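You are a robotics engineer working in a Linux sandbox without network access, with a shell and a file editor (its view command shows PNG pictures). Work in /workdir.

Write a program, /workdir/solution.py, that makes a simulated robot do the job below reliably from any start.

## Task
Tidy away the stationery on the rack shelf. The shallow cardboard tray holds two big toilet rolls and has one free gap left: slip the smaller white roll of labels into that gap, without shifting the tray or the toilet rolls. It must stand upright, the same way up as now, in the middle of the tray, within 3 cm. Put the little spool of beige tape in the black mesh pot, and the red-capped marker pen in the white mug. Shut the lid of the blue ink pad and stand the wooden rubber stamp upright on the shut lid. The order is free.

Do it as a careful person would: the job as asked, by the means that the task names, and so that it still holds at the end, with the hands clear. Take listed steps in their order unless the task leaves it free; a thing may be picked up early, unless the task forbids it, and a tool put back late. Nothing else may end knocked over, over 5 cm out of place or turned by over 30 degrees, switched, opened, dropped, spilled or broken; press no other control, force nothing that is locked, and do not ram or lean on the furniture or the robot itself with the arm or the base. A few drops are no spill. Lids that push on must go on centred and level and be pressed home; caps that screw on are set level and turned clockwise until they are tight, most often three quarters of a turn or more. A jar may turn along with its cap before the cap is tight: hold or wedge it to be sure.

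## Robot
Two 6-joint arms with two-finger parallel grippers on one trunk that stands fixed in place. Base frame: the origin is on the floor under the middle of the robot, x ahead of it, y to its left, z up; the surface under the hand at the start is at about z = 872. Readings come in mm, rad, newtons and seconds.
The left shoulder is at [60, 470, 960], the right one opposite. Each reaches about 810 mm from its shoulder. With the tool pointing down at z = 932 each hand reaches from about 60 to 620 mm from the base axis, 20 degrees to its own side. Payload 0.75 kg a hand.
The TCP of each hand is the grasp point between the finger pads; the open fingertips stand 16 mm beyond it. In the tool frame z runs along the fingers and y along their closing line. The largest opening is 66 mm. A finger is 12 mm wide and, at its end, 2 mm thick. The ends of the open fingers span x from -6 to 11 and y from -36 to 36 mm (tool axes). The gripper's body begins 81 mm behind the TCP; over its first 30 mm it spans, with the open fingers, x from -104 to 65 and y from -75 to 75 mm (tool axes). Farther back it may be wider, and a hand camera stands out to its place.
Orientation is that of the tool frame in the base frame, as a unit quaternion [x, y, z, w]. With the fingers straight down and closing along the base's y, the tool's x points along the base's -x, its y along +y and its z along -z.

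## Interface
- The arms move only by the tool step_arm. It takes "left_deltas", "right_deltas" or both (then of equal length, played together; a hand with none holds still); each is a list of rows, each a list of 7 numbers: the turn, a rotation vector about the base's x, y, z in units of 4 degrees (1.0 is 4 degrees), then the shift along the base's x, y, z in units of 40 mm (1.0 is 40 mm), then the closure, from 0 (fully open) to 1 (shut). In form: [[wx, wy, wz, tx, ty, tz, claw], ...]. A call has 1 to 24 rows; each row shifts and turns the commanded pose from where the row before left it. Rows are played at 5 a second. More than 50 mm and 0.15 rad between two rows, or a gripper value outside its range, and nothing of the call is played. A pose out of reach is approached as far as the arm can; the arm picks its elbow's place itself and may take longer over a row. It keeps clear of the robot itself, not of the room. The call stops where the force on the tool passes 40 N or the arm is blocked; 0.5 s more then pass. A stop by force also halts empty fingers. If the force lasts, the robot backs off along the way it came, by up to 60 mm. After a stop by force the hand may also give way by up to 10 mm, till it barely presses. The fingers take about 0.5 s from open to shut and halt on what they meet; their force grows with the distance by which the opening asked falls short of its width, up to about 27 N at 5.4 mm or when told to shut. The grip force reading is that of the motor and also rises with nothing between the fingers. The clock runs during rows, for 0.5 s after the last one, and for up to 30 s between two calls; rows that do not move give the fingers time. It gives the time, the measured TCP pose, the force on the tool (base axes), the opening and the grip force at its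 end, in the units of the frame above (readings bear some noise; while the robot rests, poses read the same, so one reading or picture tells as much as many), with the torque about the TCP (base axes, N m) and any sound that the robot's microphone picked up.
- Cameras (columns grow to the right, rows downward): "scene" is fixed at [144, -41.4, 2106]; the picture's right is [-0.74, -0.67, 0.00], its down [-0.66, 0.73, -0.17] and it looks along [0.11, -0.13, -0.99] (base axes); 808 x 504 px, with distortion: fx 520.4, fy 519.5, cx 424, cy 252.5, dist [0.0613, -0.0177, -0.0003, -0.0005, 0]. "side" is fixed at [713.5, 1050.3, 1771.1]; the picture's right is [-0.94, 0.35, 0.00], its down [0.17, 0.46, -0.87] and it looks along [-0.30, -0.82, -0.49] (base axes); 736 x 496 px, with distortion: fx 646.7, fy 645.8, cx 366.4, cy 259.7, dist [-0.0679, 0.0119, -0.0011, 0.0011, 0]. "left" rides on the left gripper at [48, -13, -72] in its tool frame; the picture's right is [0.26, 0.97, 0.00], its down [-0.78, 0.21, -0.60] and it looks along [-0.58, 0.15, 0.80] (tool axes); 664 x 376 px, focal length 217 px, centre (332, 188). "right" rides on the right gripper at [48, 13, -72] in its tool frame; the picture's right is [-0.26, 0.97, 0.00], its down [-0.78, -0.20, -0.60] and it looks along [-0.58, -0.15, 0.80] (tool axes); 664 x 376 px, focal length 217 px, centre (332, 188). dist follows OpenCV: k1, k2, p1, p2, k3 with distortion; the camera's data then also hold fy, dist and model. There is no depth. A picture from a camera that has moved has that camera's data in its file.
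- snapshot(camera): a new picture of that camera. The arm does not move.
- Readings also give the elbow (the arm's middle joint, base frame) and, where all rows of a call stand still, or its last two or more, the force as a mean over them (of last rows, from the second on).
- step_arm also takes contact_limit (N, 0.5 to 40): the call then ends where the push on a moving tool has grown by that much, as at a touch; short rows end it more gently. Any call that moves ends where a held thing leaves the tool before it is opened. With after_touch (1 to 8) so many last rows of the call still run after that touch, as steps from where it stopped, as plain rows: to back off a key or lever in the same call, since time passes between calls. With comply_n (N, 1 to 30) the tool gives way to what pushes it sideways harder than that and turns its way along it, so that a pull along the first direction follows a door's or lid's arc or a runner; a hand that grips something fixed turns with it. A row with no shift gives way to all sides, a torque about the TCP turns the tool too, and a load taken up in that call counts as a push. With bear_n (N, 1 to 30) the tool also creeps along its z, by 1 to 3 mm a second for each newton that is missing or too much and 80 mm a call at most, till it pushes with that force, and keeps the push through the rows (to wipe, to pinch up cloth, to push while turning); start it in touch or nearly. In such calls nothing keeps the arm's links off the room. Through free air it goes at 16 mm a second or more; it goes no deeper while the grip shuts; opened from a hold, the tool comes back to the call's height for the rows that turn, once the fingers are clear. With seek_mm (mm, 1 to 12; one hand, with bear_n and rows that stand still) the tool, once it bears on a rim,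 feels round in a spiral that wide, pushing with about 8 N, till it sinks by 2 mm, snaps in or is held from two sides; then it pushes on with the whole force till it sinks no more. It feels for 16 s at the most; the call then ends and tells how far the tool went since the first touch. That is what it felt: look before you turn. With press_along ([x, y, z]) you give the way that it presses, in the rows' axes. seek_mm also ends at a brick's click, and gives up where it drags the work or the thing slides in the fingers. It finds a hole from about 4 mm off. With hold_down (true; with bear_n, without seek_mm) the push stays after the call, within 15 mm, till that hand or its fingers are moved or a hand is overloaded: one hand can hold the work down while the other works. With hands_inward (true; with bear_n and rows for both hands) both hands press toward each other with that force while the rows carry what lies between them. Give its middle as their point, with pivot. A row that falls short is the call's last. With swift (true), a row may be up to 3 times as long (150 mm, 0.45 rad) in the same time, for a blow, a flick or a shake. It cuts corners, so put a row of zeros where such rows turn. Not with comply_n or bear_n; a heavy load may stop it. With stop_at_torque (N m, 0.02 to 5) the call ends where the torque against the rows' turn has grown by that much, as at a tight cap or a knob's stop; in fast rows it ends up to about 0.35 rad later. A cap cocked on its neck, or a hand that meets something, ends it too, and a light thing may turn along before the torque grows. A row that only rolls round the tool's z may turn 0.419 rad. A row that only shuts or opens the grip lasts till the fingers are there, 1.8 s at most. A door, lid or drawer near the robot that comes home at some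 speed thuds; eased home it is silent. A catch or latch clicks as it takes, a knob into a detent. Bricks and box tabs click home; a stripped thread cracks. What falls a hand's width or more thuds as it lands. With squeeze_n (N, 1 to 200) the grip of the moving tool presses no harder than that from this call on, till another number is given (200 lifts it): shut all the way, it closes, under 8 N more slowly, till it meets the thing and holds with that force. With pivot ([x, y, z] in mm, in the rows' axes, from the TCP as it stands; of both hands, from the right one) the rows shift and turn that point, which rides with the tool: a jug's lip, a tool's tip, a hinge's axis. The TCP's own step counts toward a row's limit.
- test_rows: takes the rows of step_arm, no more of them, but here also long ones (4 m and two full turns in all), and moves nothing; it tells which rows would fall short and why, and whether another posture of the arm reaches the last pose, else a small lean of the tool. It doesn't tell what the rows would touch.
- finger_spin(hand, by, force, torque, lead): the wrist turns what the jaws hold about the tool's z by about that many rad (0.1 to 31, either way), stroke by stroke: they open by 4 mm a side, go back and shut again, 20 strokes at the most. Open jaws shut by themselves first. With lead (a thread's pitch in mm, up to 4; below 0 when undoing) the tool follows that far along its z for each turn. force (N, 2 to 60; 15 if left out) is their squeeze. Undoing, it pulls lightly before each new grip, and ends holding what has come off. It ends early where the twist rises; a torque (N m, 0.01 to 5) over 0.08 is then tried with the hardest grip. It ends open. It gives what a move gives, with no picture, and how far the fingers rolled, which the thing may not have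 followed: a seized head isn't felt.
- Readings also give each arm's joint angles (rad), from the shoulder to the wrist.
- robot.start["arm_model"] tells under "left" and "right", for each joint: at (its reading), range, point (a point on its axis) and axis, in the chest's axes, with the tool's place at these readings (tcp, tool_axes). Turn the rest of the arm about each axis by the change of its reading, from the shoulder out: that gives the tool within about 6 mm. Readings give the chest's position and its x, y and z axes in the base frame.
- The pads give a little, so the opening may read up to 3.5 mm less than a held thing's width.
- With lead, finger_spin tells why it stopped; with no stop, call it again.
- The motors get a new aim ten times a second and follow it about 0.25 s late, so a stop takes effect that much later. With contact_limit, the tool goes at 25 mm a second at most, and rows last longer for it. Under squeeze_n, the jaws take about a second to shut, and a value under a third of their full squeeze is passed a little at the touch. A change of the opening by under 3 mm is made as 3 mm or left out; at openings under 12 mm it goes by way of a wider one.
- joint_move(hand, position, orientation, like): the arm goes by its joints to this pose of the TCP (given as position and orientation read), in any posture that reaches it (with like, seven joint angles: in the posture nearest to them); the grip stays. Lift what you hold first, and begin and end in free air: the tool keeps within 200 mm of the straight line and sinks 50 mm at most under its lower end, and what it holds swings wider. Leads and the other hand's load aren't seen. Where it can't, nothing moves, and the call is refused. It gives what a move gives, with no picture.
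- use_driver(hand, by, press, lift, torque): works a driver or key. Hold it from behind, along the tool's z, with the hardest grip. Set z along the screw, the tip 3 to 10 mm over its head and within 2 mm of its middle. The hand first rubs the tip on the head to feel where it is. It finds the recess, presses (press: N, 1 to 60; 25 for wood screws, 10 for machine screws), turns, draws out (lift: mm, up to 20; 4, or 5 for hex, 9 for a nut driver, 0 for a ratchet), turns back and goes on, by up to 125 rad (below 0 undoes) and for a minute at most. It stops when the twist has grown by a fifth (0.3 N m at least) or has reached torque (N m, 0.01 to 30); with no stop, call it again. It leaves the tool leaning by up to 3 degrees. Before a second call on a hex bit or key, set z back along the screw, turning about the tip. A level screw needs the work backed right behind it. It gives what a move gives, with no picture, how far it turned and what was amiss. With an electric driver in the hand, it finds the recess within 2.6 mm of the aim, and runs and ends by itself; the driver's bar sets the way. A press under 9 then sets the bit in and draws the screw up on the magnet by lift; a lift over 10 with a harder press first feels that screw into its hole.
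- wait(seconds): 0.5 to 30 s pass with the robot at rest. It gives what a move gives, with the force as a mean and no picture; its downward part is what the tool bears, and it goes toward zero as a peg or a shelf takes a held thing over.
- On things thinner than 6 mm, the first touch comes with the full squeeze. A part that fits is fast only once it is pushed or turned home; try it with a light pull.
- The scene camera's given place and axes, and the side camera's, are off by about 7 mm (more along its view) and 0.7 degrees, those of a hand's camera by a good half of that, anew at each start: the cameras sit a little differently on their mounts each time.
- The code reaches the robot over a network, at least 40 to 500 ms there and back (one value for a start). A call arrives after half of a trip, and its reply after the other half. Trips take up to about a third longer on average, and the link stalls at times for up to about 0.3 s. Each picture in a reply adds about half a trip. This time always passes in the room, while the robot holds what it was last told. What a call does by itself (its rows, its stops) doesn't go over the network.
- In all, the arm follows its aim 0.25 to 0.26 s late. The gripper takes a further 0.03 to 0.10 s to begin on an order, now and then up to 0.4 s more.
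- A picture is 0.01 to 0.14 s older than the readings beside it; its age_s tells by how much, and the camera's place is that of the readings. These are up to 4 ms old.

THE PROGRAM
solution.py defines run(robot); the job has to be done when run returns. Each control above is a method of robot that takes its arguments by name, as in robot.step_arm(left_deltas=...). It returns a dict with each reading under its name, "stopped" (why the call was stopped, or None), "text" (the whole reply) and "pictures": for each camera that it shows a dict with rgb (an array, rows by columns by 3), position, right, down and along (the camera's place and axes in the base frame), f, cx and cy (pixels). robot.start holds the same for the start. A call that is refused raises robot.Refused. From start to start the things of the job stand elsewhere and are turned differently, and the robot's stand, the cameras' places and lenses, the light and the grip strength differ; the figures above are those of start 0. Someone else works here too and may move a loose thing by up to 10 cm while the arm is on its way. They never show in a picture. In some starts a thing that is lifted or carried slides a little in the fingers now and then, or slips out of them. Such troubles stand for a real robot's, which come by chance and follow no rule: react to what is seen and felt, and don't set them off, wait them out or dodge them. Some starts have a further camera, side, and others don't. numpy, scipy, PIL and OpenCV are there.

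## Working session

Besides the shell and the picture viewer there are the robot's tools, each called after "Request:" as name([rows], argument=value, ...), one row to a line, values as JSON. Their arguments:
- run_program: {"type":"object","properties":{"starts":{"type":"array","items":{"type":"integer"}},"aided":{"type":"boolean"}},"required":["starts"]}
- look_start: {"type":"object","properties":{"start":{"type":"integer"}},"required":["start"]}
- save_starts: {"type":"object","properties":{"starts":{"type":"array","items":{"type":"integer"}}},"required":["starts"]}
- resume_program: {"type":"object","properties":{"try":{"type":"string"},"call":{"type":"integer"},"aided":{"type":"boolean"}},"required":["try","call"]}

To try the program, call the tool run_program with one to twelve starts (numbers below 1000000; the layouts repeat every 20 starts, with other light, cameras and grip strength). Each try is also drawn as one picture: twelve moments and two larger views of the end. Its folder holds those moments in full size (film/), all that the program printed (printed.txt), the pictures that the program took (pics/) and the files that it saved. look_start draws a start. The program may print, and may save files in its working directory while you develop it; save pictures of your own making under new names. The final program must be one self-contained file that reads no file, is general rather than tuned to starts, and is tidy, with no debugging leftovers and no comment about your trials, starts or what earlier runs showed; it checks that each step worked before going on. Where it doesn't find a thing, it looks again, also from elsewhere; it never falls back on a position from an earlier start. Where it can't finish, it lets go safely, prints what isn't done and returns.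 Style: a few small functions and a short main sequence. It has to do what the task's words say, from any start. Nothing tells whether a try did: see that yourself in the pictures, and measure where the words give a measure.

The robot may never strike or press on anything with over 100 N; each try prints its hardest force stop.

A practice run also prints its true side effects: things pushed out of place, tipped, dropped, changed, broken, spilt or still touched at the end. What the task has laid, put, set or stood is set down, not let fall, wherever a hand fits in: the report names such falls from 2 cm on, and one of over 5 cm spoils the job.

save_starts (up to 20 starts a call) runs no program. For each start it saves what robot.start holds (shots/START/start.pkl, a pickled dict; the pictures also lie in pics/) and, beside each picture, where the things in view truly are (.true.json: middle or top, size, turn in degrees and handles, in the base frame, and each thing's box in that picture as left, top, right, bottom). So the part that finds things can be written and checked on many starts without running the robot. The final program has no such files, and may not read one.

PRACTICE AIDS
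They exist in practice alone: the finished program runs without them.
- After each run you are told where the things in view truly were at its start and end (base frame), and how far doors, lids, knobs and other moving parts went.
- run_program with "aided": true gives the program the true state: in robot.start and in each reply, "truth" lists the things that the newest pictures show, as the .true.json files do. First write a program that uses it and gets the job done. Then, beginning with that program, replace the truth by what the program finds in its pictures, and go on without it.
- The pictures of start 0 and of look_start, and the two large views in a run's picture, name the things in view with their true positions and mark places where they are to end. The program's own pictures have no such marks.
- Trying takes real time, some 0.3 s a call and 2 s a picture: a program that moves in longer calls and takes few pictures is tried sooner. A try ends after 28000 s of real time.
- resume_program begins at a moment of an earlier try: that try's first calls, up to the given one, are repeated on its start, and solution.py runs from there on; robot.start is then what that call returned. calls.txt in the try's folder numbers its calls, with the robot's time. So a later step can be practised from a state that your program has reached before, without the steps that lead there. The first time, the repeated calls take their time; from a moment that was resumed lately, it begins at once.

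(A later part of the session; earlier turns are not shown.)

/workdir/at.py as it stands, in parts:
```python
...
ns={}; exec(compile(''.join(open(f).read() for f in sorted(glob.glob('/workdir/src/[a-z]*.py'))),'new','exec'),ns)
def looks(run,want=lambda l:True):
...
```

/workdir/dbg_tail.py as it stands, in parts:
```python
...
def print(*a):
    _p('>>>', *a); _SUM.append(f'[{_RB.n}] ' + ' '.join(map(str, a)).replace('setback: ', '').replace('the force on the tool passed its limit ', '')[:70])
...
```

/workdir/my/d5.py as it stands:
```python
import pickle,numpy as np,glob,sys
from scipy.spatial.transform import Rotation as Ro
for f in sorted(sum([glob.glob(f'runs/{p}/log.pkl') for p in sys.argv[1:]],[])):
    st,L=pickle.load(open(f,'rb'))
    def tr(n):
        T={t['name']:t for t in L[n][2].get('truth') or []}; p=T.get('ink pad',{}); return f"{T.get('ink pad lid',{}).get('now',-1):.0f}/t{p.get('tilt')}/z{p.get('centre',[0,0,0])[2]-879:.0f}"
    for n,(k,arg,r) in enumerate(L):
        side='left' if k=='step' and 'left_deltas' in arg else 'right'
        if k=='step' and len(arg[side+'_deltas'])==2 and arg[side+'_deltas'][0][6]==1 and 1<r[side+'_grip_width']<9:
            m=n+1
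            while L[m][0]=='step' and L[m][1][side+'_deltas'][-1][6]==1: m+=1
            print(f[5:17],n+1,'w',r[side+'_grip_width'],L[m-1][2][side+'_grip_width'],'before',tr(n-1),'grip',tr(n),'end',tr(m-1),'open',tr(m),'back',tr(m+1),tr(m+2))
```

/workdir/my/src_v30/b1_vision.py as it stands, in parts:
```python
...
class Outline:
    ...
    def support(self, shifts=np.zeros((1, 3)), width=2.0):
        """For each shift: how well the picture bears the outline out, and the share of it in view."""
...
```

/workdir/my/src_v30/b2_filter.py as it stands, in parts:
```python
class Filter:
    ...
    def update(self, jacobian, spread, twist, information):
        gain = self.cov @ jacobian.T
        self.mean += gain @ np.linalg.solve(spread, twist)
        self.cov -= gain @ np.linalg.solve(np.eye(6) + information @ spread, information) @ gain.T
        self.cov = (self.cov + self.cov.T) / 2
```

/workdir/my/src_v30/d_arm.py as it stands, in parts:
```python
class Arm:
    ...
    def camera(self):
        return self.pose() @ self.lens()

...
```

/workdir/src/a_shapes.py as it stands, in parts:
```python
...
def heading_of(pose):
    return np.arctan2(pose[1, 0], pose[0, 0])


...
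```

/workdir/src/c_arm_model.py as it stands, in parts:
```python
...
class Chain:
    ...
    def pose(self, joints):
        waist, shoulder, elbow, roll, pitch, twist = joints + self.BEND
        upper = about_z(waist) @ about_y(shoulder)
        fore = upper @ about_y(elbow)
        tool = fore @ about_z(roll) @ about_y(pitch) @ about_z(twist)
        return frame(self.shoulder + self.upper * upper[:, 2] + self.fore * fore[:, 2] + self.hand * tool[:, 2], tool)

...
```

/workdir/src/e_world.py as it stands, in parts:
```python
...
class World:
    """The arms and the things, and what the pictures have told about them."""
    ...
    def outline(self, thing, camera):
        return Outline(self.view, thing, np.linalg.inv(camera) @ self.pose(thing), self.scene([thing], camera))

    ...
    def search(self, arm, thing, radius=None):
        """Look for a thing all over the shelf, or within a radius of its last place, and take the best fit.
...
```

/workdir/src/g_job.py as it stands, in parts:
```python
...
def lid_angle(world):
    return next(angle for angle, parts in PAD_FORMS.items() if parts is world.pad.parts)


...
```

Request:
run_program(starts=[104,105,106,111,115,117], aided=true)

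```text
start 104: the program ran to its end; ended at 384 s after 135 calls; force stops 0; side effects: ink pad was pushed out of place; picture: runs/047_start104/film.png
truly, at the start (base frame, mm): label roll middle [282.0, -330.0, 898.0], turned -145.0 degrees; delivery tray top [473.0, -306.0, 876.0], turned -91.0 degrees; tape roll on its spool middle [292.0, -196.0, 893.0], turned 164.0 degrees; pen pot middle [556.0, -24.0, 921.0], turned 170.0 degrees; marker pen middle [399.0, -560.0, 881.0], turned 138.0 degrees; mug middle [560.0, -551.0, 919.0], turned -36.0 degrees; ink pad lid middle [390.0, 105.0, 916.0], turned to 100.2 degrees (shut 0.0, open 180.0); rubber stamp middle [392.0, -70.0, 911.0], turned 170.0 degrees; ink pad middle [428.0, 74.0, 879.0], turned 50.0 degrees; toilet roll middle [472.0, -396.0, 925.0], turned -91.0 degrees; toilet roll middle [474.0, -216.0, 925.0], turned -91.0 degrees; cardboard tray middle [473.0, -306.0, 887.0], turned -91.0 degrees; day pad pack middle [660.0, -290.0, 914.0], turned -87.0 degrees
truly, at the end (base frame, mm): label roll middle [282.0, -330.0, 898.0], turned -145.0 degrees; delivery tray top [473.0, -306.0, 876.0], turned -91.0 degrees; tape roll on its spool middle [292.0, -196.0, 893.0], turned 164.0 degrees; pen pot middle [556.0, -24.0, 921.0], turned 170.0 degrees; marker pen middle [399.0, -560.0, 881.0], turned 138.0 degrees; mug middle [560.0, -551.0, 919.0], turned -36.0 degrees; ink pad lid middle [434.0, 77.0, 887.0], turned to -0.0 degrees (shut 0.0, open 180.0); rubber stamp middle [392.0, -70.0, 911.0], turned 170.0 degrees; ink pad middle [434.0, 77.0, 879.0], turned -9.0 degrees; family pad pack middle [619.0, 246.0, 924.0], turned -93.0 degrees; night pad pack middle [675.0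, 49.0, 912.0], turned -87.0 degrees; toilet roll middle [472.0, -396.0, 925.0], turned -91.0 degrees; family pad pack middle [701.0, 247.0, 924.0], turned -92.0 degrees; toilet roll middle [474.0, -216.0, 925.0], turned -91.0 degrees; night pad pack middle [741.0, 40.0, 912.0], turned -89.0 degrees; long pad pack middle [659.0, -146.0, 913.0], turned -92.0 degrees
truly, parts that move: ink pad lid turns from 0 (shut) to 180 (open) degrees: 100.2 at the start, -0 to 180 on the way, -0 at the end
[24] 180 180 428 74 50; [42] 0 93 425 72 -23; [63] the ink pad is not to be seen; [135] False | real 482

start 105: the program ran to its end; ended at 285 s after 89 calls; force stops 0; side effects: none; picture: runs/047_start105/film.png
truly, at the start (base frame, mm): label roll middle [320.0, -336.0, 898.0], turned -107.0 degrees; delivery tray top [470.0, -289.0, 876.0], turned -90.0 degrees; tape roll on its spool middle [326.0, -239.0, 893.0], turned -180.0 degrees; pen pot middle [562.0, -16.0, 921.0], turned 169.0 degrees; marker pen middle [338.0, -511.0, 881.0], turned -5.0 degrees; mug middle [535.0, -562.0, 919.0], turned -22.0 degrees; ink pad lid middle [383.0, 26.0, 916.0], turned to 100.2 degrees (shut 0.0, open 180.0); rubber stamp middle [285.0, -150.0, 911.0], turned -88.0 degrees; ink pad middle [364.0, 72.0, 879.0], turned -158.0 degrees; toilet roll middle [470.0, -379.0, 925.0], turned -90.0 degrees; toilet roll middle [470.0, -199.0, 925.0], turned -90.0 degrees; cardboard tray middle [470.0, -289.0, 887.0], turned -90.0 degrees
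truly, at the end (base frame, mm): label roll middle [320.0, -336.0, 898.0], turned -107.0 degrees; delivery tray top [470.0, -289.0, 876.0], turned -90.0 degrees; tape roll on its spool middle [326.0, -239.0, 893.0], turned -180.0 degrees; pen pot middle [562.0, -16.0, 921.0], turned 169.0 degrees; marker pen middle [338.0, -511.0, 881.0], turned -5.0 degrees; mug middle [535.0, -562.0, 919.0], turned -22.0 degrees; ink pad lid middle [365.0, 73.0, 887.0], turned to -0.0 degrees (shut 0.0, open 180.0); rubber stamp middle [285.0, -150.0, 911.0], turned -88.0 degrees; ink pad middle [365.0, 73.0, 879.0], turned -157.0 degrees; toilet roll middle [470.0, -199.0, 925.0], turned -90.0 degrees; toilet roll middle [470.0, -379.0, 925.0], turned -90.0 degrees; night pad pack middle [675.0, 49.0, 912.0], turned -87.0 degrees; family pad pack middle [619.0, 246.0, 924.0], turned -93.0 degrees; long pad pack middle [659.0, -146.0, 913.0], turned -92.0 degrees; cardboard tray middle [470.0, -289.0, 887.0], turned -90.0 degrees; night pad pack middle [741.0, 41.0, 912.0], turned -89.0 degrees
truly, parts that move: ink pad lid turns from 0 (shut) to 180 (open) degrees: 100.2 at the start, -0 to 180 on the way, -0 at the end; bench scale tare button slides from 0 (shut) to 2 (open) mm: -0 at the start, -0 to -0 on the way, -0 at the end
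[32] 180 180 364 72 -158; [53] 88 92 364 69 -96; [72] 88 82 365 73 -157; [87] 0 0 365 73 -157; [89] True | real 381

start 106: the program ran to its end; ended at 220 s after 83 calls; force stops 0; side effects: none; picture: runs/047_start106/film.png
truly, at the start (base frame, mm): label roll middle [340.0, -343.0, 898.0], turned 94.0 degrees; delivery tray top [470.0, -314.0, 876.0], turned -90.0 degrees; tape roll on its spool middle [274.0, -203.0, 893.0], turned 37.0 degrees; pen pot middle [540.0, -62.0, 921.0], turned -112.0 degrees; marker pen middle [405.0, -551.0, 881.0], turned -83.0 degrees; mug middle [497.0, -558.0, 919.0], turned 109.0 degrees; ink pad lid middle [358.0, 71.0, 916.0], turned to 100.2 degrees (shut 0.0, open 180.0); rubber stamp middle [303.0, -54.0, 911.0], turned 4.0 degrees; ink pad middle [367.0, 23.0, 879.0], turned 11.0 degrees; toilet roll middle [470.0, -224.0, 925.0], turned -90.0 degrees; toilet roll middle [470.0, -404.0, 925.0], turned -90.0 degrees; cardboard tray middle [470.0, -314.0, 887.0], turned -90.0 degrees; day pad pack middle [660.0, -315.0, 914.0], turned -87.0 degrees; long pad pack middle [659.0, -171.0, 913.0], turned -92.0 degrees
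truly, at the end (base frame, mm): label roll middle [340.0, -343.0, 898.0], turned 94.0 degrees; delivery tray top [470.0, -314.0, 876.0], turned -90.0 degrees; tape roll on its spool middle [274.0, -203.0, 893.0], turned 37.0 degrees; pen pot middle [540.0, -62.0, 921.0], turned -112.0 degrees; marker pen middle [405.0, -551.0, 881.0], turned -83.0 degrees; mug middle [497.0, -558.0, 919.0], turned 109.0 degrees; ink pad lid middle [368.0, 3.0, 887.0], turned to -0.0 degrees (shut 0.0, open 180.0); rubber stamp middle [295.0, -63.0, 911.0], turned 4.0 degrees; ink pad middle [368.0, 3.0, 879.0], turned 11.0 degrees; toilet roll middle [470.0, -224.0, 925.0], turned -90.0 degrees; toilet roll middle [470.0, -404.0, 925.0], turned -90.0 degrees; night pad pack middle [675.0, 24.0, 912.0], turned -87.0 degrees; family pad pack middle [619.0, 221.0, 924.0], turned -93.0 degrees; cardboard tray middle [470.0, -314.0, 887.0], turned -90.0 degrees; long pad pack middle [659.0, -171.0, 913.0], turned -92.0 degrees; night pad pack middle [741.0, 15.0, 912.0], turned -89.0 degrees
truly, parts that move: ink pad lid turns from 0 (shut) to 180 (open) degrees: 100.2 at the start, -0 to 180 on the way, -0 at the end
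[23] 180 180 367 23 11; [44] 100 95 355 18 -46; [65] 88 94 369 4 11; [81] 0 0 368 3 11; [83] True | real 333

start 111: the program ran to its end; ended at 424 s after 141 calls; force stops 0; side effects: none; picture: runs/047_start111/film.png
truly, at the start (base frame, mm): label roll middle [288.0, -326.0, 898.0], turned -5.0 degrees; delivery tray top [470.0, -287.0, 876.0], turned -90.0 degrees; tape roll on its spool middle [279.0, -206.0, 893.0], turned 46.0 degrees; pen pot middle [554.0, -54.0, 921.0], turned -63.0 degrees; marker pen middle [386.0, -529.0, 881.0], turned -160.0 degrees; mug middle [630.0, -514.0, 919.0], turned 95.0 degrees; ink pad lid middle [464.0, 118.0, 916.0], turned to 100.2 degrees (shut 0.0, open 180.0); rubber stamp middle [340.0, -110.0, 911.0], turned -168.0 degrees; ink pad middle [510.0, 137.0, 879.0], turned 112.0 degrees; toilet roll middle [470.0, -197.0, 925.0], turned -90.0 degrees; toilet roll middle [470.0, -377.0, 925.0], turned -90.0 degrees; cardboard tray middle [470.0, -287.0, 887.0], turned -90.0 degrees; day pad pack middle [660.0, -288.0, 914.0], turned -87.0 degrees
truly, at the end (base frame, mm): label roll middle [288.0, -326.0, 898.0], turned -5.0 degrees; delivery tray top [470.0, -287.0, 876.0], turned -90.0 degrees; tape roll on its spool middle [279.0, -206.0, 893.0], turned 46.0 degrees; pen pot middle [554.0, -54.0, 921.0], turned -63.0 degrees; marker pen middle [386.0, -529.0, 881.0], turned -160.0 degrees; mug middle [630.0, -514.0, 919.0], turned 95.0 degrees; ink pad lid middle [533.0, 144.0, 887.0], turned to -0.0 degrees (shut 0.0, open 180.0); rubber stamp middle [340.0, -110.0, 911.0], turned -168.0 degrees; ink pad middle [533.0, 144.0, 879.0], turned 110.0 degrees; family pad pack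 middle [619.0, 248.0, 924.0], turned -93.0 degrees; night pad pack middle [675.0, 51.0, 912.0], turned -87.0 degrees; family pad pack middle [701.0, 249.0, 924.0], turned -92.0 degrees; night pad pack middle [741.0, 42.0, 912.0], turned -89.0 degrees; toilet roll middle [470.0, -377.0, 925.0], turned -90.0 degrees; family pad pack middle [783.0, 249.0, 925.0], turned -92.0 degrees; night pad pack middle [807.0, 50.0, 913.0], turned -89.0 degrees
truly, parts that move: ink pad lid turns from 0 (shut) to 180 (open) degrees: 100.2 at the start, -0 to 180 on the way, -0 at the end; bench scale tare button slides from 0 (shut) to 2 (open) mm: -0 at the start, -0 to -0 on the way, -0 at the end
[32] 180 180 510 137 112; [53] 100 108 515 149 177; [82] 180 180 516 156 176; [100] 100 94 513 134 177; [123] 88 95 531 145 110; [139] 0 0 533 144 110; [141] True | real 516

start 115: the program ran to its end; ended at 233 s after 80 calls; force stops 0; side effects: none; picture: runs/047_start115/film.png
truly, at the start (base frame, mm): label roll middle [342.0, -298.0, 898.0], turned 86.0 degrees; delivery tray top [470.0, -278.0, 876.0], turned -90.0 degrees; tape roll on its spool middle [256.0, -177.0, 893.0], turned 90.0 degrees; pen pot middle [539.0, -48.0, 921.0], turned -143.0 degrees; marker pen middle [307.0, -468.0, 881.0], turned 128.0 degrees; mug middle [571.0, -518.0, 919.0], turned -54.0 degrees; ink pad lid middle [379.0, 28.0, 916.0], turned to 100.2 degrees (shut 0.0, open 180.0); rubber stamp middle [342.0, -172.0, 911.0], turned 146.0 degrees; ink pad middle [359.0, 72.0, 879.0], turned -155.0 degrees; toilet roll middle [470.0, -368.0, 925.0], turned -90.0 degrees; toilet roll middle [470.0, -188.0, 925.0], turned -90.0 degrees; cardboard tray middle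 [470.0, -278.0, 887.0], turned -90.0 degrees
truly, at the end (base frame, mm): label roll middle [342.0, -298.0, 898.0], turned 86.0 degrees; tape roll on its spool middle [256.0, -177.0, 893.0], turned 90.0 degrees; pen pot middle [539.0, -48.0, 921.0], turned -143.0 degrees; marker pen middle [307.0, -468.0, 881.0], turned 128.0 degrees; mug middle [571.0, -518.0, 919.0], turned -54.0 degrees; ink pad lid middle [356.0, 80.0, 887.0], turned to -0.0 degrees (shut 0.0, open 180.0); rubber stamp middle [342.0, -172.0, 911.0], turned 146.0 degrees; ink pad middle [356.0, 80.0, 879.0], turned -154.0 degrees; toilet roll middle [470.0, -368.0, 925.0], turned -90.0 degrees; toilet roll middle [470.0, -188.0, 925.0], turned -90.0 degrees; family pad pack middle [619.0, 257.0, 924.0], turned -93.0 degrees; night pad pack middle [675.0, 60.0, 912.0], turned -87.0 degrees; cardboard tray middle [470.0, -278.0, 887.0], turned -90.0 degrees; family pad pack middle [701.0, 258.0, 924.0], turned -91.0 degrees; long pad pack middle [659.0, -134.0, 913.0], turned -92.0 degrees; night pad pack middle [741.0, 52.0, 912.0], turned -89.0 degrees
truly, parts that move: ink pad lid turns from 0 (shut) to 180 (open) degrees: 100.2 at the start, -0 to 180 on the way, -0 at the end
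[24] 180 180 359 72 -155; [45] 88 88 357 73 -93; [63] 88 90 356 81 -154; [78] 0 0 356 80 -154; [80] True | real 365

start 117: the program ran to its end; ended at 289 s after 97 calls; force stops 0; side effects: none; picture: runs/047_start117/film.png
truly, at the start (base frame, mm): label roll middle [330.0, -280.0, 898.0], turned -90.0 degrees; delivery tray top [470.0, -250.0, 876.0], turned -90.0 degrees; tape roll on its spool middle [320.0, -180.0, 893.0], turned -90.0 degrees; pen pot middle [550.0, -30.0, 921.0], turned -90.0 degrees; marker pen middle [340.0, -450.0, 881.0], turned -90.0 degrees; mug middle [510.0, -508.0, 919.0], turned -90.0 degrees; ink pad lid middle [433.0, 30.0, 916.0], turned to 100.2 degrees (shut 0.0, open 180.0); rubber stamp middle [300.0, -80.0, 911.0], turned -90.0 degrees; ink pad middle [384.0, 30.0, 879.0], turned -90.0 degrees; toilet roll middle [470.0, -340.0, 925.0], turned -90.0 degrees; toilet roll middle [470.0, -160.0, 925.0], turned -90.0 degrees; cardboard tray middle [470.0, -250.0, 887.0], turned -90.0 degrees; day pad pack middle [660.0, -250.0, 914.0], turned -87.0 degrees; family pad pack middle [619.0, 285.0, 924.0], turned -93.0 degrees
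truly, at the end (base frame, mm): label roll middle [330.0, -280.0, 898.0], turned -90.0 degrees; delivery tray top [470.0, -250.0, 876.0], turned -90.0 degrees; tape roll on its spool middle [320.0, -180.0, 893.0], turned -90.0 degrees; pen pot middle [550.0, -30.0, 921.0], turned -90.0 degrees; marker pen middle [340.0, -450.0, 881.0], turned -90.0 degrees; mug middle [510.0, -508.0, 919.0], turned -90.0 degrees; ink pad lid middle [379.0, 35.0, 887.0], turned to -0.0 degrees (shut 0.0, open 180.0); rubber stamp middle [300.0, -80.0, 911.0], turned -90.0 degrees; ink pad middle [379.0, 35.0, 879.0], turned -90.0 degrees; toilet roll middle [470.0, -160.0, 925.0], turned -90.0 degrees; toilet roll middle [470.0, -340.0, 925.0], turned -90.0 degrees; night pad pack middle [675.0, 88.0, 912.0], turned -87.0 degrees; cardboard tray middle [470.0, -250.0, 887.0], turned -90.0 degrees; long pad pack middle [659.0, -106.0, 913.0], turned -92.0 degrees; family pad pack middle [619.0, 285.0, 924.0], turned -93.0 degrees; long pad pack middle [714.0, -107.0, 913.0], turned -93.0 degrees
truly, parts that move: ink pad lid turns from 0 (shut) to 180 (open) degrees: 100.2 at the start, -0 to 180 on the way, -0 at the end
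[24] 180 180 384 30 -90; [44] 180 180 360 135 -90; [62] 88 90 373 81 -91; [79] 0 0 373 81 -91; [97] True | real 418
```

```bash
cd /workdir && export OMP_NUM_THREADS=1 && python my/d5.py "047_*"
```

```text
047_start104 34 w 2.2 2.2 before 180/t0/z0 grip 180/t0/z0 end 93/t0/z0 open 93/t0/z0 back 93/t0/z0 93/t0/z0
047_start105 44 w 1.9 1.8 before 180/t0/z0 grip 180/t0/z0 end 92/t0/z0 open 92/t0/z0 back 92/t0/z0 92/t0/z0
047_start105 64 w 7.2 7.2 before 92/t0/z0 grip 92/t0/z0 end 91/t1/z1 open 91/t0/z0 back 82/t0/z0 82/t0/z0
047_start106 36 w 1.9 1.9 before 180/t0/z0 grip 180/t0/z0 end 95/t0/z0 open 95/t0/z0 back 95/t0/z0 95/t0/z0
047_start106 57 w 4.6 4.6 before 95/t0/z0 grip 119/t5/z3 end 106/t4/z3 open 111/t0/z0 back 95/t0/z0 94/t0/z0
047_start111 46 w 2.1 1.9 before 180/t0/z0 grip 180/t0/z0 end 107/t0/z0 open 108/t0/z0 back 108/t0/z0 108/t0/z0
047_start111 92 w 2.1 2.1 before 180/t0/z0 grip 180/t0/z0 end 93/t1/z1 open 94/t0/z0 back 94/t0/z0 94/t0/z0
047_start111 113 w 6.1 6.1 before 94/t0/z0 grip 116/t5/z4 end 101/t1/z1 open 102/t0/z0 back 96/t0/z0 95/t0/z0
047_start115 36 w 1.9 1.9 before 180/t0/z0 grip 180/t0/z0 end 89/t0/z0 open 88/t0/z0 back 88/t0/z0 88/t0/z0
047_start115 56 w 3.4 3.4 before 88/t0/z0 grip 101/t2/z1 end 98/t1/z1 open 99/t0/z0 back 91/t0/z0 90/t0/z0
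047_start117 36 w 2.2 2.2 before 180/t0/z0 grip 180/t0/z0 end 179/t1/z1 open 180/t0/z0 back 180/t0/z0 180/t0/z0
047_start117 54 w 2.2 2.0 before 180/t0/z0 grip 180/t1/z1 end 90/t1/z1 open 90/t0/z0 back 90/t0/z0 90/t0/z0
```

```bash
cd /workdir && export OMP_NUM_THREADS=1 && grep -n "^\[4[0-9]\]\|^\[5[0-9]\]\|^\[6[0-9]\]" runs/047_start104/dbg.txt | cut -c1-160 | head -12; cat > my/d6.py <<'E'
import sys; sys.path.insert(0,'/workdir')
from at import *
import cv2
globals().update({k:v for k,v in ns.items() if k!='run'})
run,N=sys.argv[1],int(sys.argv[2])
_f=World.fit
def fit(s,arm,t,start,least,iv):
    r=_f(s,arm,t,start,least,iv)
    if r: P=s.pose(t); print('    ',lid_angle(s),np.round(r,2),P[:2,3].round(),round(np.degrees(heading_of(P))))
    return r
World.fit=fit
for n,w,arm,T in looks(run,lambda l:l['n']==N):
    print(lid_angle(w),w.pose(w.pad)[:2,3],np.degrees(heading_of(w.pose(w.pad))),w.outline(w.pad,arm.camera()).support().__repr__())
    w.search(arm,w.pad,95)
    im=cv2.imread(f'runs/{run}/ov_{N:03d}.jpg'); cv2.imwrite('my/a.jpg',cv2.resize(im,None,fx=1.6,fy=1.6))
E
python my/d6.py 047_start104 42
```

```text
38:[42] l3 [ 422.   99. 1043.] w66 2s: toil .52/.7 toil .57/.8 ink  .58/1.0@88 labe .52/.4 mug .32/.3 mesh .80/.5 mark .73/.6 stam .70/1.0
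41:[44] l3 [ 421.   99. 1042.] w66 2s: toil .54/.7 toil .57/.8 ink  .84/1.0@0 labe .47/.4 mug .30/.4 mesh .80/.4 mark .73/.6 stam .70/1.0
47:[48] l3 [442. 131. 949.] w46 2s: ink  .65/.6@0 tape .62/1.0 mark .74/.3 stam .75/1.0 !labe .27/.8
50:[50] l3 [444. 128. 925.] w46 11s: tape .52/1.0 stam .75/1.0
53:[52] l3 [443. 128. 895.] w46 10s: !tape .04/.4 !stam -.01/.8
56:[58] l3 [ 418.   88. 1042.] w66 2s: toil .51/.7 toil .56/.8 ink  .62/1.0@0 labe .53/.5 mug .33/.7 mesh .79/.4 mark .73/.7 stam .71/1.0
62:[63] l3 [404.  18. 946.] w46 9s: mesh .66/.3 stam .83/.4 !ink  .23/.5@0
66:[68] l3 [ 400.   62. 1042.] w66 1s: ink  .74/1.0@0 mesh .57/.7 stam .76/1.0
88 [420.62  73.74] -20.281097458073674 (array([0.58]), array([1.]))
     0 [1.04 1.  ] [422.  78.] -23
     0 [1.04 1.  ] [422.  78.] -23
     0 [1.04 1.  ] [422.  78.] -23
     0 [1.04 1.  ] [422.  78.] -23
     88 [0.72 1.  ] [421.  74.] -20
     88 [0.72 1.  ] [421.  74.] -20
     88 [0.73 1.  ] [421.  74.] -20
     88 [0.72 1.  ] [421.  74.] -20
```

View /workdir/my/a.jpg

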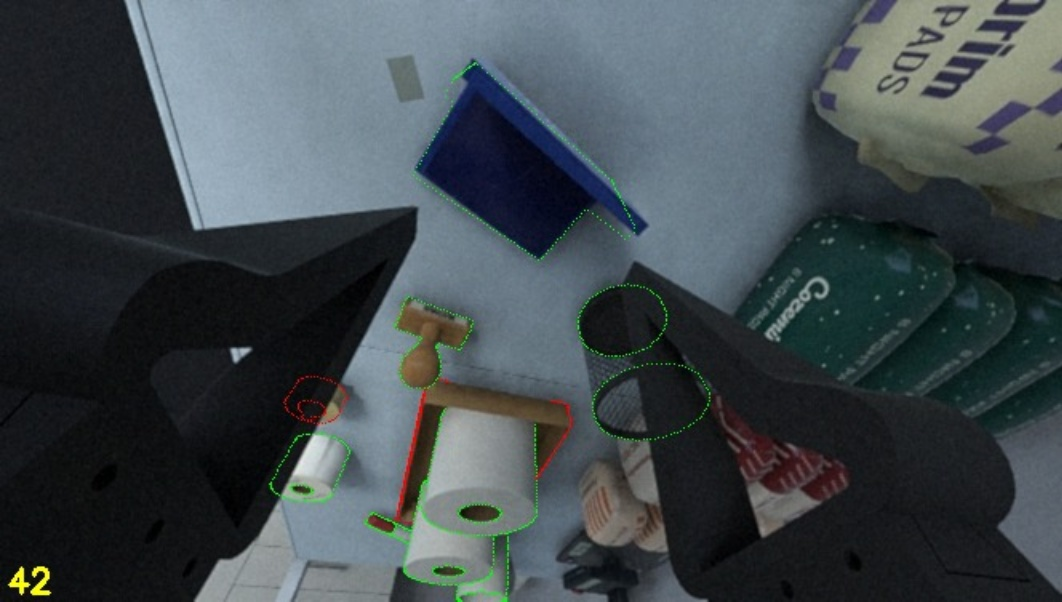

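```bash
cd /workdir && ls && ls my | head -80 && wc -l src/*.py && cat my/d6.py
```

```text
__pycache__
at.py
bench.py
build.sh
cache.py
cal1.py
cal2.py
cal3.py
cal4.py
cor.py
dbg_tail.py
dev.py
e1.py
e2.py
ed.py
ev.py
far.py
far2.py
fr.py
fr2.py
fr3.py
fr4.py
hd.py
hd2.py
hint.py
id1.py
id2.py
id3.py
id4.py
id5.py
id6.py
inhand.py
lb.py
my
nud.py
off.py
pb.py
pb2.py
pb3.py
pb4.py
pics
plot.py
pm.py
pm2.py
pm3.py
pm4.py
pm5.py
probe_head.py
q1.py
q2.py
r1.py
r2.py
r3.py
replay.py
rp.py
runs
seek.py
sheet.py
shots
smoke.py
solution.py
src
start0
sw.py
sw2.py
sw3.py
sw4.py
sw5.py
sw6.py
sw7.py
sw8.py
sw9.py
t1.py
t10.py
t11.py
t2.py
t3.py
t4.py
t5.py
t6.py
t7.py
t8.py
t9.py
tr.py
X0.pkl
X3.pkl
X9.pkl
a.jpg
a.png
a.txt
b.txt
c.txt
cor.pkl
d.txt
d1.py
d2.py
d3.py
d4.py
d5.py
d6.py
final_v29.py
final_v30.py
fr3.png
from.txt
id_007_start3.png
id_007_start9.png
lag.npy
m.png
mode.py
mode_drop.py
mode_flat.py
mode_pad.py
mode_pen.py
mode_resume.py
mode_stamp.py
mode_swing.py
o0
o1
o1.txt
o2
o2.txt
o3
o9
pb_n1.txt
rec_009_start0.npy
rec_009_start1.npy
rec_009_start3.npy
rec_010_start2.npy
rec_010_start4.npy
rec_010_start5.npy
rec_010_start6.npy
rec_010_start7.npy
rec_010_start8.npy
right.png
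scene0.png
scene12.png
scene18.png
scene6.png
src_v15
src_v24
src_v28
src_v29
src_v30
sw.pkl
sw2.pkl
views.pkl
  265 src/a_shapes.py
  163 src/b1_vision.py
   32 src/b2_filter.py
   84 src/c_arm_model.py
  161 src/d_arm.py
  260 src/e_world.py
  176 src/f_handling.py
  269 src/g_job.py
 1410 total
import sys; sys.path.insert(0,'/workdir')
from at import *
import cv2
globals().update({k:v for k,v in ns.items() if k!='run'})
run,N=sys.argv[1],int(sys.argv[2])
_f=World.fit
def fit(s,arm,t,start,least,iv):
    r=_f(s,arm,t,start,least,iv)
    if r: P=s.pose(t); print('    ',lid_angle(s),np.round(r,2),P[:2,3].round(),round(np.degrees(heading_of(P))))
    return r
World.fit=fit
for n,w,arm,T in looks(run,lambda l:l['n']==N):
    print(lid_angle(w),w.pose(w.pad)[:2,3],np.degrees(heading_of(w.pose(w.pad))),w.outline(w.pad,arm.camera()).support().__repr__())
    w.search(arm,w.pad,95)
    im=cv2.imread(f'runs/{run}/ov_{N:03d}.jpg'); cv2.imwrite('my/a.jpg',cv2.resize(im,None,fx=1.6,fy=1.6))
```

```bash
cd /workdir && cat src/e_world.py
```

```text
# ---------------------------------------------------------------- the things on the shelf

class World:
    """The arms and the things, and what the pictures have told about them."""

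    FOUND, HINTED, KEPT = 0.76, 0.62, 0.55
    FIT_NOISE = np.diag(np.square([0.3, 0.3, 0.6, 0.3 * DEG, 0.3 * DEG, 0.3 * DEG]))
    HELD = (2, 2, 2, 4, 4, 4)
    LEVELS = (0, 4, 17, 102)
    LOOKOUTS = ((440, -290), (280, -280), (280, -70), (420, -90), (300, -520), (490, -540), (310, 130), (430, 130),
                (200, 40), (200, -200), (210, -420), (230, -660), (400, -660), (560, -400), (520, -140))

    def __init__(self, robot):
        self.belief, self.view = Filter(), None
        self.arms = self.right, self.left = Arm(robot, 'right', self.belief), Arm(robot, 'left', self.belief)
        self.working, self.full_sweeps = self.right, 0
        self.rolls = [toilet_roll(), toilet_roll()]
        self.labels, self.tape, self.pot, self.mug = label_roll(), tape_spool(), pen_pot(), mug()
        self.pen, self.stamp, self.pad = marker_pen(), rubber_stamp(), ink_pad()
        self.tray, self.rack, self.pad_place = cardboard_tray(), rack(), None
        self.things = [*self.rolls, self.pad, self.labels, self.mug, self.pot, self.tape, self.pen, self.stamp]
        for thing in self.things:
            thing.slot = self.belief.add(np.zeros((6, 6)))

    def pose(self, thing):
        if thing is self.tray:
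            a, b = sorted((self.pose(roll)[:3, 3] for roll in self.rolls), key=lambda place: place[1])
            return frame((a + b) / 2, about_z(np.arctan2(b[1] - a[1], b[0] - a[0])))
        pose = moved(thing.base, self.belief.mean[thing.slot])
        return thing.holder.pose() @ pose if thing.holder else pose

    def expect(self, thing, pose, sigma, holder=None):
        """Start afresh on a thing's pose, given in the holder's frame if it has one."""
        thing.base, thing.holder, thing.missing = pose, holder, False
        self.belief.fade(thing.slot, 0, np.multiply(sigma, (1, 1, 1, DEG, DEG, DEG)))

    def doubt(self, thing, sigma):
        """Allow for a thing having been nudged."""
        turn = sigma * DEG if thing.key else 0
        self.belief.cov[thing.slot, thing.slot] += np.diag(np.square([sigma, sigma, 0, 0, 0, turn]))

    def scene(self, without=(), seen_from=np.eye(4)):
        known = [thing for thing in self.things if not thing.missing]
        known += [self.tray] if all(roll.base is not None for roll in self.rolls) else []
        return [(thing, np.linalg.inv(seen_from) @ self.pose(thing)) for thing in known if thing not in without]

    def outline(self, thing, camera):
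        return Outline(self.view, thing, np.linalg.inv(camera) @ self.pose(thing), self.scene([thing], camera))

    def fit(self, arm, thing, start, least, in_view):
        """Fit a thing from the pose `start` on. A fit with the support and the share in view asked is taken in,
        and these two are returned."""
        def relative():
            return np.linalg.inv(arm.camera()) @ self.pose(thing)
        jacobian = self.belief.jacobian(relative, (arm.offsets, arm.drift, arm.mount, thing.slot))
        spread = jacobian @ self.belief.cov @ jacobian.T + self.FIT_NOISE
        others = self.scene([thing], arm.camera())
        twist, information = fit_outline(self.view, thing, relative(), spread, others, start)
        (support,), (share,) = Outline(self.view, thing, moved(relative(), twist), others).support()
        if support < least * thing.clarity or share < in_view or twist @ np.linalg.solve(spread, twist) > 30:
            return None
        self.belief.update(jacobian, spread, twist, information)
        return support / thing.clarity, share

    def track(self, arm, thing, shifts):
        """Look for a thing at small shifts from where it is expected."""
        camera = arm.camera()
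        shifts = shifts @ camera[:3, :3]
        support, share = self.outline(thing, camera).support(shifts)
        best = shifts[np.argmax(support * (share > 0.25) - 0.004 * np.linalg.norm(shifts, axis=1))]
        return bool(self.fit(arm, thing, shifted(np.linalg.inv(camera) @ self.pose(thing), best), self.KEPT, 0.25))

    def free_spots(self, thing, area):
        """Patches of the places in an area where a thing could rest: on the shelf or, once moved, on other things."""
        others = [(other, np.linalg.inv(pose)) for other, pose in self.scene([thing])
                  if not other.holder and not (other is self.tray and thing in self.rolls)]

        def clearance(points, things):
            return np.min([np.full(len(points), 99), *(other.distance(placed(to, points)) for other, to in things)], 0)
        steps = box(np.arange(-22.5, 23, 3), np.arange(-22.5, 23, 3), [0])
        levels = SHELF + np.array(self.LEVELS if thing.handled else [0])
        for tile in box(*(np.arange(low + 24, high + 24, 48) for low, high in area.T), levels):
            spots = tile + steps
            if tile[2] > SHELF:
                spots = spots[clearance(spots - 2.5 * UP, [pair for pair in others if not pair[0].hollow]) < 0]
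            if len(spots):
                spots = spots[(clearance(spots + 9 * UP, others) > 3) & (clearance(spots + 2 * UP, others) > 0)]
            if len(spots):
                yield spots

    def candidates(self, arm, thing, patches, rest, yaws):
        """The best supported poses of a thing on patches of places."""
        to_camera, found = np.linalg.inv(arm.camera()), []
        others = self.scene([thing], arm.camera())
        for spots in patches:
            keys = placed(to_camera, spots + placed(rest, (thing.key or thing.parts[0].centre[2]) * UP))
            tints, keep = (values[0] for values in self.view.at(self.view.pixels(keys)[None]))
            keep &= np.linalg.norm(keys, axis=1) < 480
            if thing.key:
                keep &= likeness(tints - tint(STEEL), thing.parts[0].tint - tint(STEEL)) > 0.8
            for yaw in yaws if keep.any() else ():
                pose = to_camera @ frame(spots.mean(0), about_z(yaw)) @ rest
                shifts = (spots[keep] - spots.mean(0)) @ to_camera[:3, :3].T
                support, share = Outline(self.view, thing, pose, others).support(shifts, 2.5)
                scores = support * np.clip(share / 0.3 - 1.2, 0, 1)
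                found.append((scores.max(), shifted(pose, shifts[scores.argmax()])))
        return [pose for score, pose in sorted(found, key=lambda item: -item[0])[:3] if score > 0.35 * thing.clarity]

    def search(self, arm, thing, radius=None):
        """Look for a thing all over the shelf, or within a radius of its last place, and take the best fit.

        Doubtful fits are kept as hints."""
        def state():
            return thing.parts, thing.base, thing.missing, self.belief.mean.copy(), self.belief.cov.copy()
        before, fits, known = state(), [(0, state())], thing.base is not None
        last = self.pose(thing) if known else np.eye(4)
        unmoved = [] if thing.missing else [np.linalg.inv(arm.camera()) @ last]
        patches = list(self.free_spots(thing, last[:2, 3] + [[-radius], [radius]] if radius else WORK_AREA))
        for parts, rest, yaws in thing.rests if known else thing.rests[:1]:
            thing.parts = parts
            sigma = (50, 50, 0.3, 0.1, 0.1, 30 if thing.key else 0) if rest[2, 2] == 1 else (50, 50, 5, 10, 10, 30)
            for pose in unmoved + self.candidates(arm, thing, patches, rest, heading_of(last) + np.array(yaws) * DEG):
                thing.parts = parts
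                self.expect(thing, arm.camera() @ pose, sigma)
                support, share = self.fit(arm, thing, pose, self.HINTED, 0.4) or (0, 0)
                if support > self.FOUND and share > 0.6:
                    fits.append((support, state()))
                elif support:
                    thing.hints.append((support * min(share, 0.7), parts, self.pose(thing), sigma))
                thing.parts, thing.base, thing.missing, self.belief.mean[:], self.belief.cov[:] = before
        support, best = max(fits, key=lambda fit: fit[0])
        thing.parts, thing.base, thing.missing, self.belief.mean[:], self.belief.cov[:] = best
        return support > 0

    def pose_in_hand(self, arm):
        """The load's pose in the tool frame. The pen, held by one end, may have swung down in the fingers;
        its red ends and its outline tell, as long as it is carried high in the light."""
        held, lens, rated = np.linalg.inv(arm.grasp()), arm.lens(), []
        if arm.load is not self.pen or min((self.pose(self.pen) @ end)[2, 3] for end in PEN_ENDS) < SHELF + 100:
            return held
        slant = np.arctan2(*(placed(held, self.pen.parts[1].centre) - PADS)[::2])
        slides = box(range(-10, 11, 2), (-1, 1), range(-12, 13, 4))
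        for swing in np.arange(min(-0.87 - slant, -0.1), max(0.87 - slant, 0.1), 0.05):
            pose = np.linalg.inv(lens) @ frame(PADS, about_y(swing)) @ shifted(held, -PADS)
            shifts, outline = slides @ about_y(slant + swing).T @ lens[:3, :3], Outline(self.view, self.pen, pose)
            support, share = outline.support(shifts)
            scores = red_shown(self.view, self.pen, pose, shifts) + 3 * outline.size * share * support
            scores -= slides ** 2 @ (0.3, 0, 0.1)
            rated.append((scores.max() + 60, held) if abs(swing) < 0.12 else
                         (scores.max(), lens @ shifted(pose, shifts[scores.argmax()])))
        return max(rated, key=lambda item: item[0])[1]

    def look(self, arm):
        """Take a picture. Returns the things that it shows, and those that it should show but does not."""
        self.view, shown, absent = arm.view(), [], []
        span = np.arange(-12, 12.1, 1.5)
        if arm.calibrations < 3 and arm.opening > arm.WIDE - 1:
            arm.calibrations += self.track(arm, arm.fingers, box(span, span, span))
        self.view.cover([placed(np.linalg.inv(arm.lens()), hull) for hull in finger_hulls(arm.opening)])
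        if arm.load:
            self.expect(arm.load, self.pose_in_hand(arm), self.HELD, arm)
        for thing in sorted(self.things, key=lambda thing: (thing.missing, not thing.holder)):
            if thing.stowed or thing.holder not in (None, arm):
                continue
            if thing.missing:
                shown += [thing] if self.search(arm, thing) else []
                continue
            (support,), (share,) = self.outline(thing, arm.camera()).support()
            shifts = box(span[::2], span[::2], span[::2]) if thing.holder else box(span, span, [0])
            if share > 0.25 and self.track(arm, thing, shifts):
                shown.append(thing)
            elif share > 0.4 and not thing.holder:
                if self.search(arm, thing, 140):
                    shown.append(thing)
                elif support < 0.25 * thing.clarity:
                    absent.append(thing)
        if self.pad_place is None and self.pad in shown:
            self.pad_place = self.pose(self.pad)
        return shown, absent

    def watch(self, arm, thing, planned):
        """Look, and give up an approach if the thing is no longer where the plan has it.

        If it is missed again at a place where it has since been found, the view is to blame."""
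        self.doubt(thing, 1)
        absent, place = self.look(arm)[1], planned[:3, 3]
        if thing in absent and all(np.linalg.norm(place - earlier) > 12 for earlier in thing.missed_at):
            thing.missed_at.append(place)
            raise Setback(f'the {thing.name} is not to be seen')
        if apart(planned, self.pose(thing), 60) > 16:
            raise Setback(f'the {thing.name} has moved')

    def distance(self, arm, thing):
        return np.linalg.norm(self.pose(thing)[:3, 3] - arm.chain.shoulder)

    def use(self, arm):
        """Make room for an arm by sending the other one home."""
        if arm is not self.working:
            self.working.travel(self.working.home)
        self.working = arm
        return arm

    def sweep(self, things):
        """Look from place after place until none of the things is missing; at last, go by the best hints."""
        places, slant = np.array(self.LOOKOUTS), (0.25, -0.25, 0.7)[self.full_sweeps % 3]
        for thing in things:
            thing.hints.clear()
        if things[0].base is not None:
            places = places[np.argsort(np.linalg.norm(places + (20, 0) - self.pose(things[0])[:2, 3], axis=1))]
        for x, y in places:
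            if not any(thing.missing for thing in things):
                return
            arm = self.use(self.left if y > 0 else self.right)
            arm.travel(frame((x, y, SHELF + 245), tool_axes(-slant if y > 0 else slant)))
            self.look(arm)
        self.full_sweeps += 1
        for thing in things:
            if thing.missing and thing.hints:
                _, thing.parts, pose, sigma = max(thing.hints, key=lambda hint: hint[0])
                self.expect(thing, pose, sigma)
        if any(thing.missing for thing in things):
            raise Lost('not found: ' + ', '.join(thing.name for thing in things if thing.missing))

    def viewpoints(self, arm, thing):
        """Poses from which the hand's camera has a close and free view of a thing, the best first."""
        place, rated = self.pose(thing)[:3, 3], []
        self.view.cover([placed(np.linalg.inv(arm.lens()), hull) for hull in finger_hulls(arm.opening)])
        x, y, _ = place - arm.chain.shoulder
        held = arm.load and np.linalg.inv(arm.lens()) @ np.linalg.inv(arm.grasp())
        for turn, shift in product((0, -0.7, 0.7), box((-60, -20, 20, 60), (-70, 0, 70), (170, 205))):
            axes = tool_axes(np.arctan2(y, x) + turn)
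            pose = arm.aloft(frame(place + axes @ shift * (1, 1, -1), axes))
            camera, joints = pose @ arm.lens(), arm.solve(pose)
            others = self.scene([thing, arm.load], camera) + ([(arm.load, held)] if arm.load else [])
            relative = np.linalg.inv(camera) @ self.pose(thing)
            share = Outline(self.view, thing, relative, others).support()[1][0]
            slant = np.hypot(*(camera[:2, 3] - place[:2]))
            if abs(pose[1, 3] + 115) < 585 and (joints == joints.clip(*Chain.RANGE)).all():
                rated.append((share - slant / 700 - 0.02 * np.abs(joints - arm.joints).sum(), pose))
        return [pose for _, pose in sorted(rated, key=lambda item: -item[0])]

    def inspect(self, thing):
        """Make sure of a thing's place by a look from close by; returns the arm that looked."""
        self.doubt(thing, 4)
        for choice in (0, 5, 12, 0):
            self.sweep([thing])
            arm = self.use(min(self.arms, key=lambda arm: (not arm.load, self.distance(arm, thing))))
            poses = self.viewpoints(arm, thing)
            if poses:
                arm.travel(poses[min(choice, len(poses) - 1)])
                if thing in self.look(arm)[0]:
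                    return arm
            thing.missing = choice > 0
        raise Setback(f'no clear view of the {thing.name}')

    def reconsider(self, thing):
        """Look from close by, and weigh afresh all the ways in which a thing may have come to rest."""
        self.search(self.inspect(thing), thing, 95)
```

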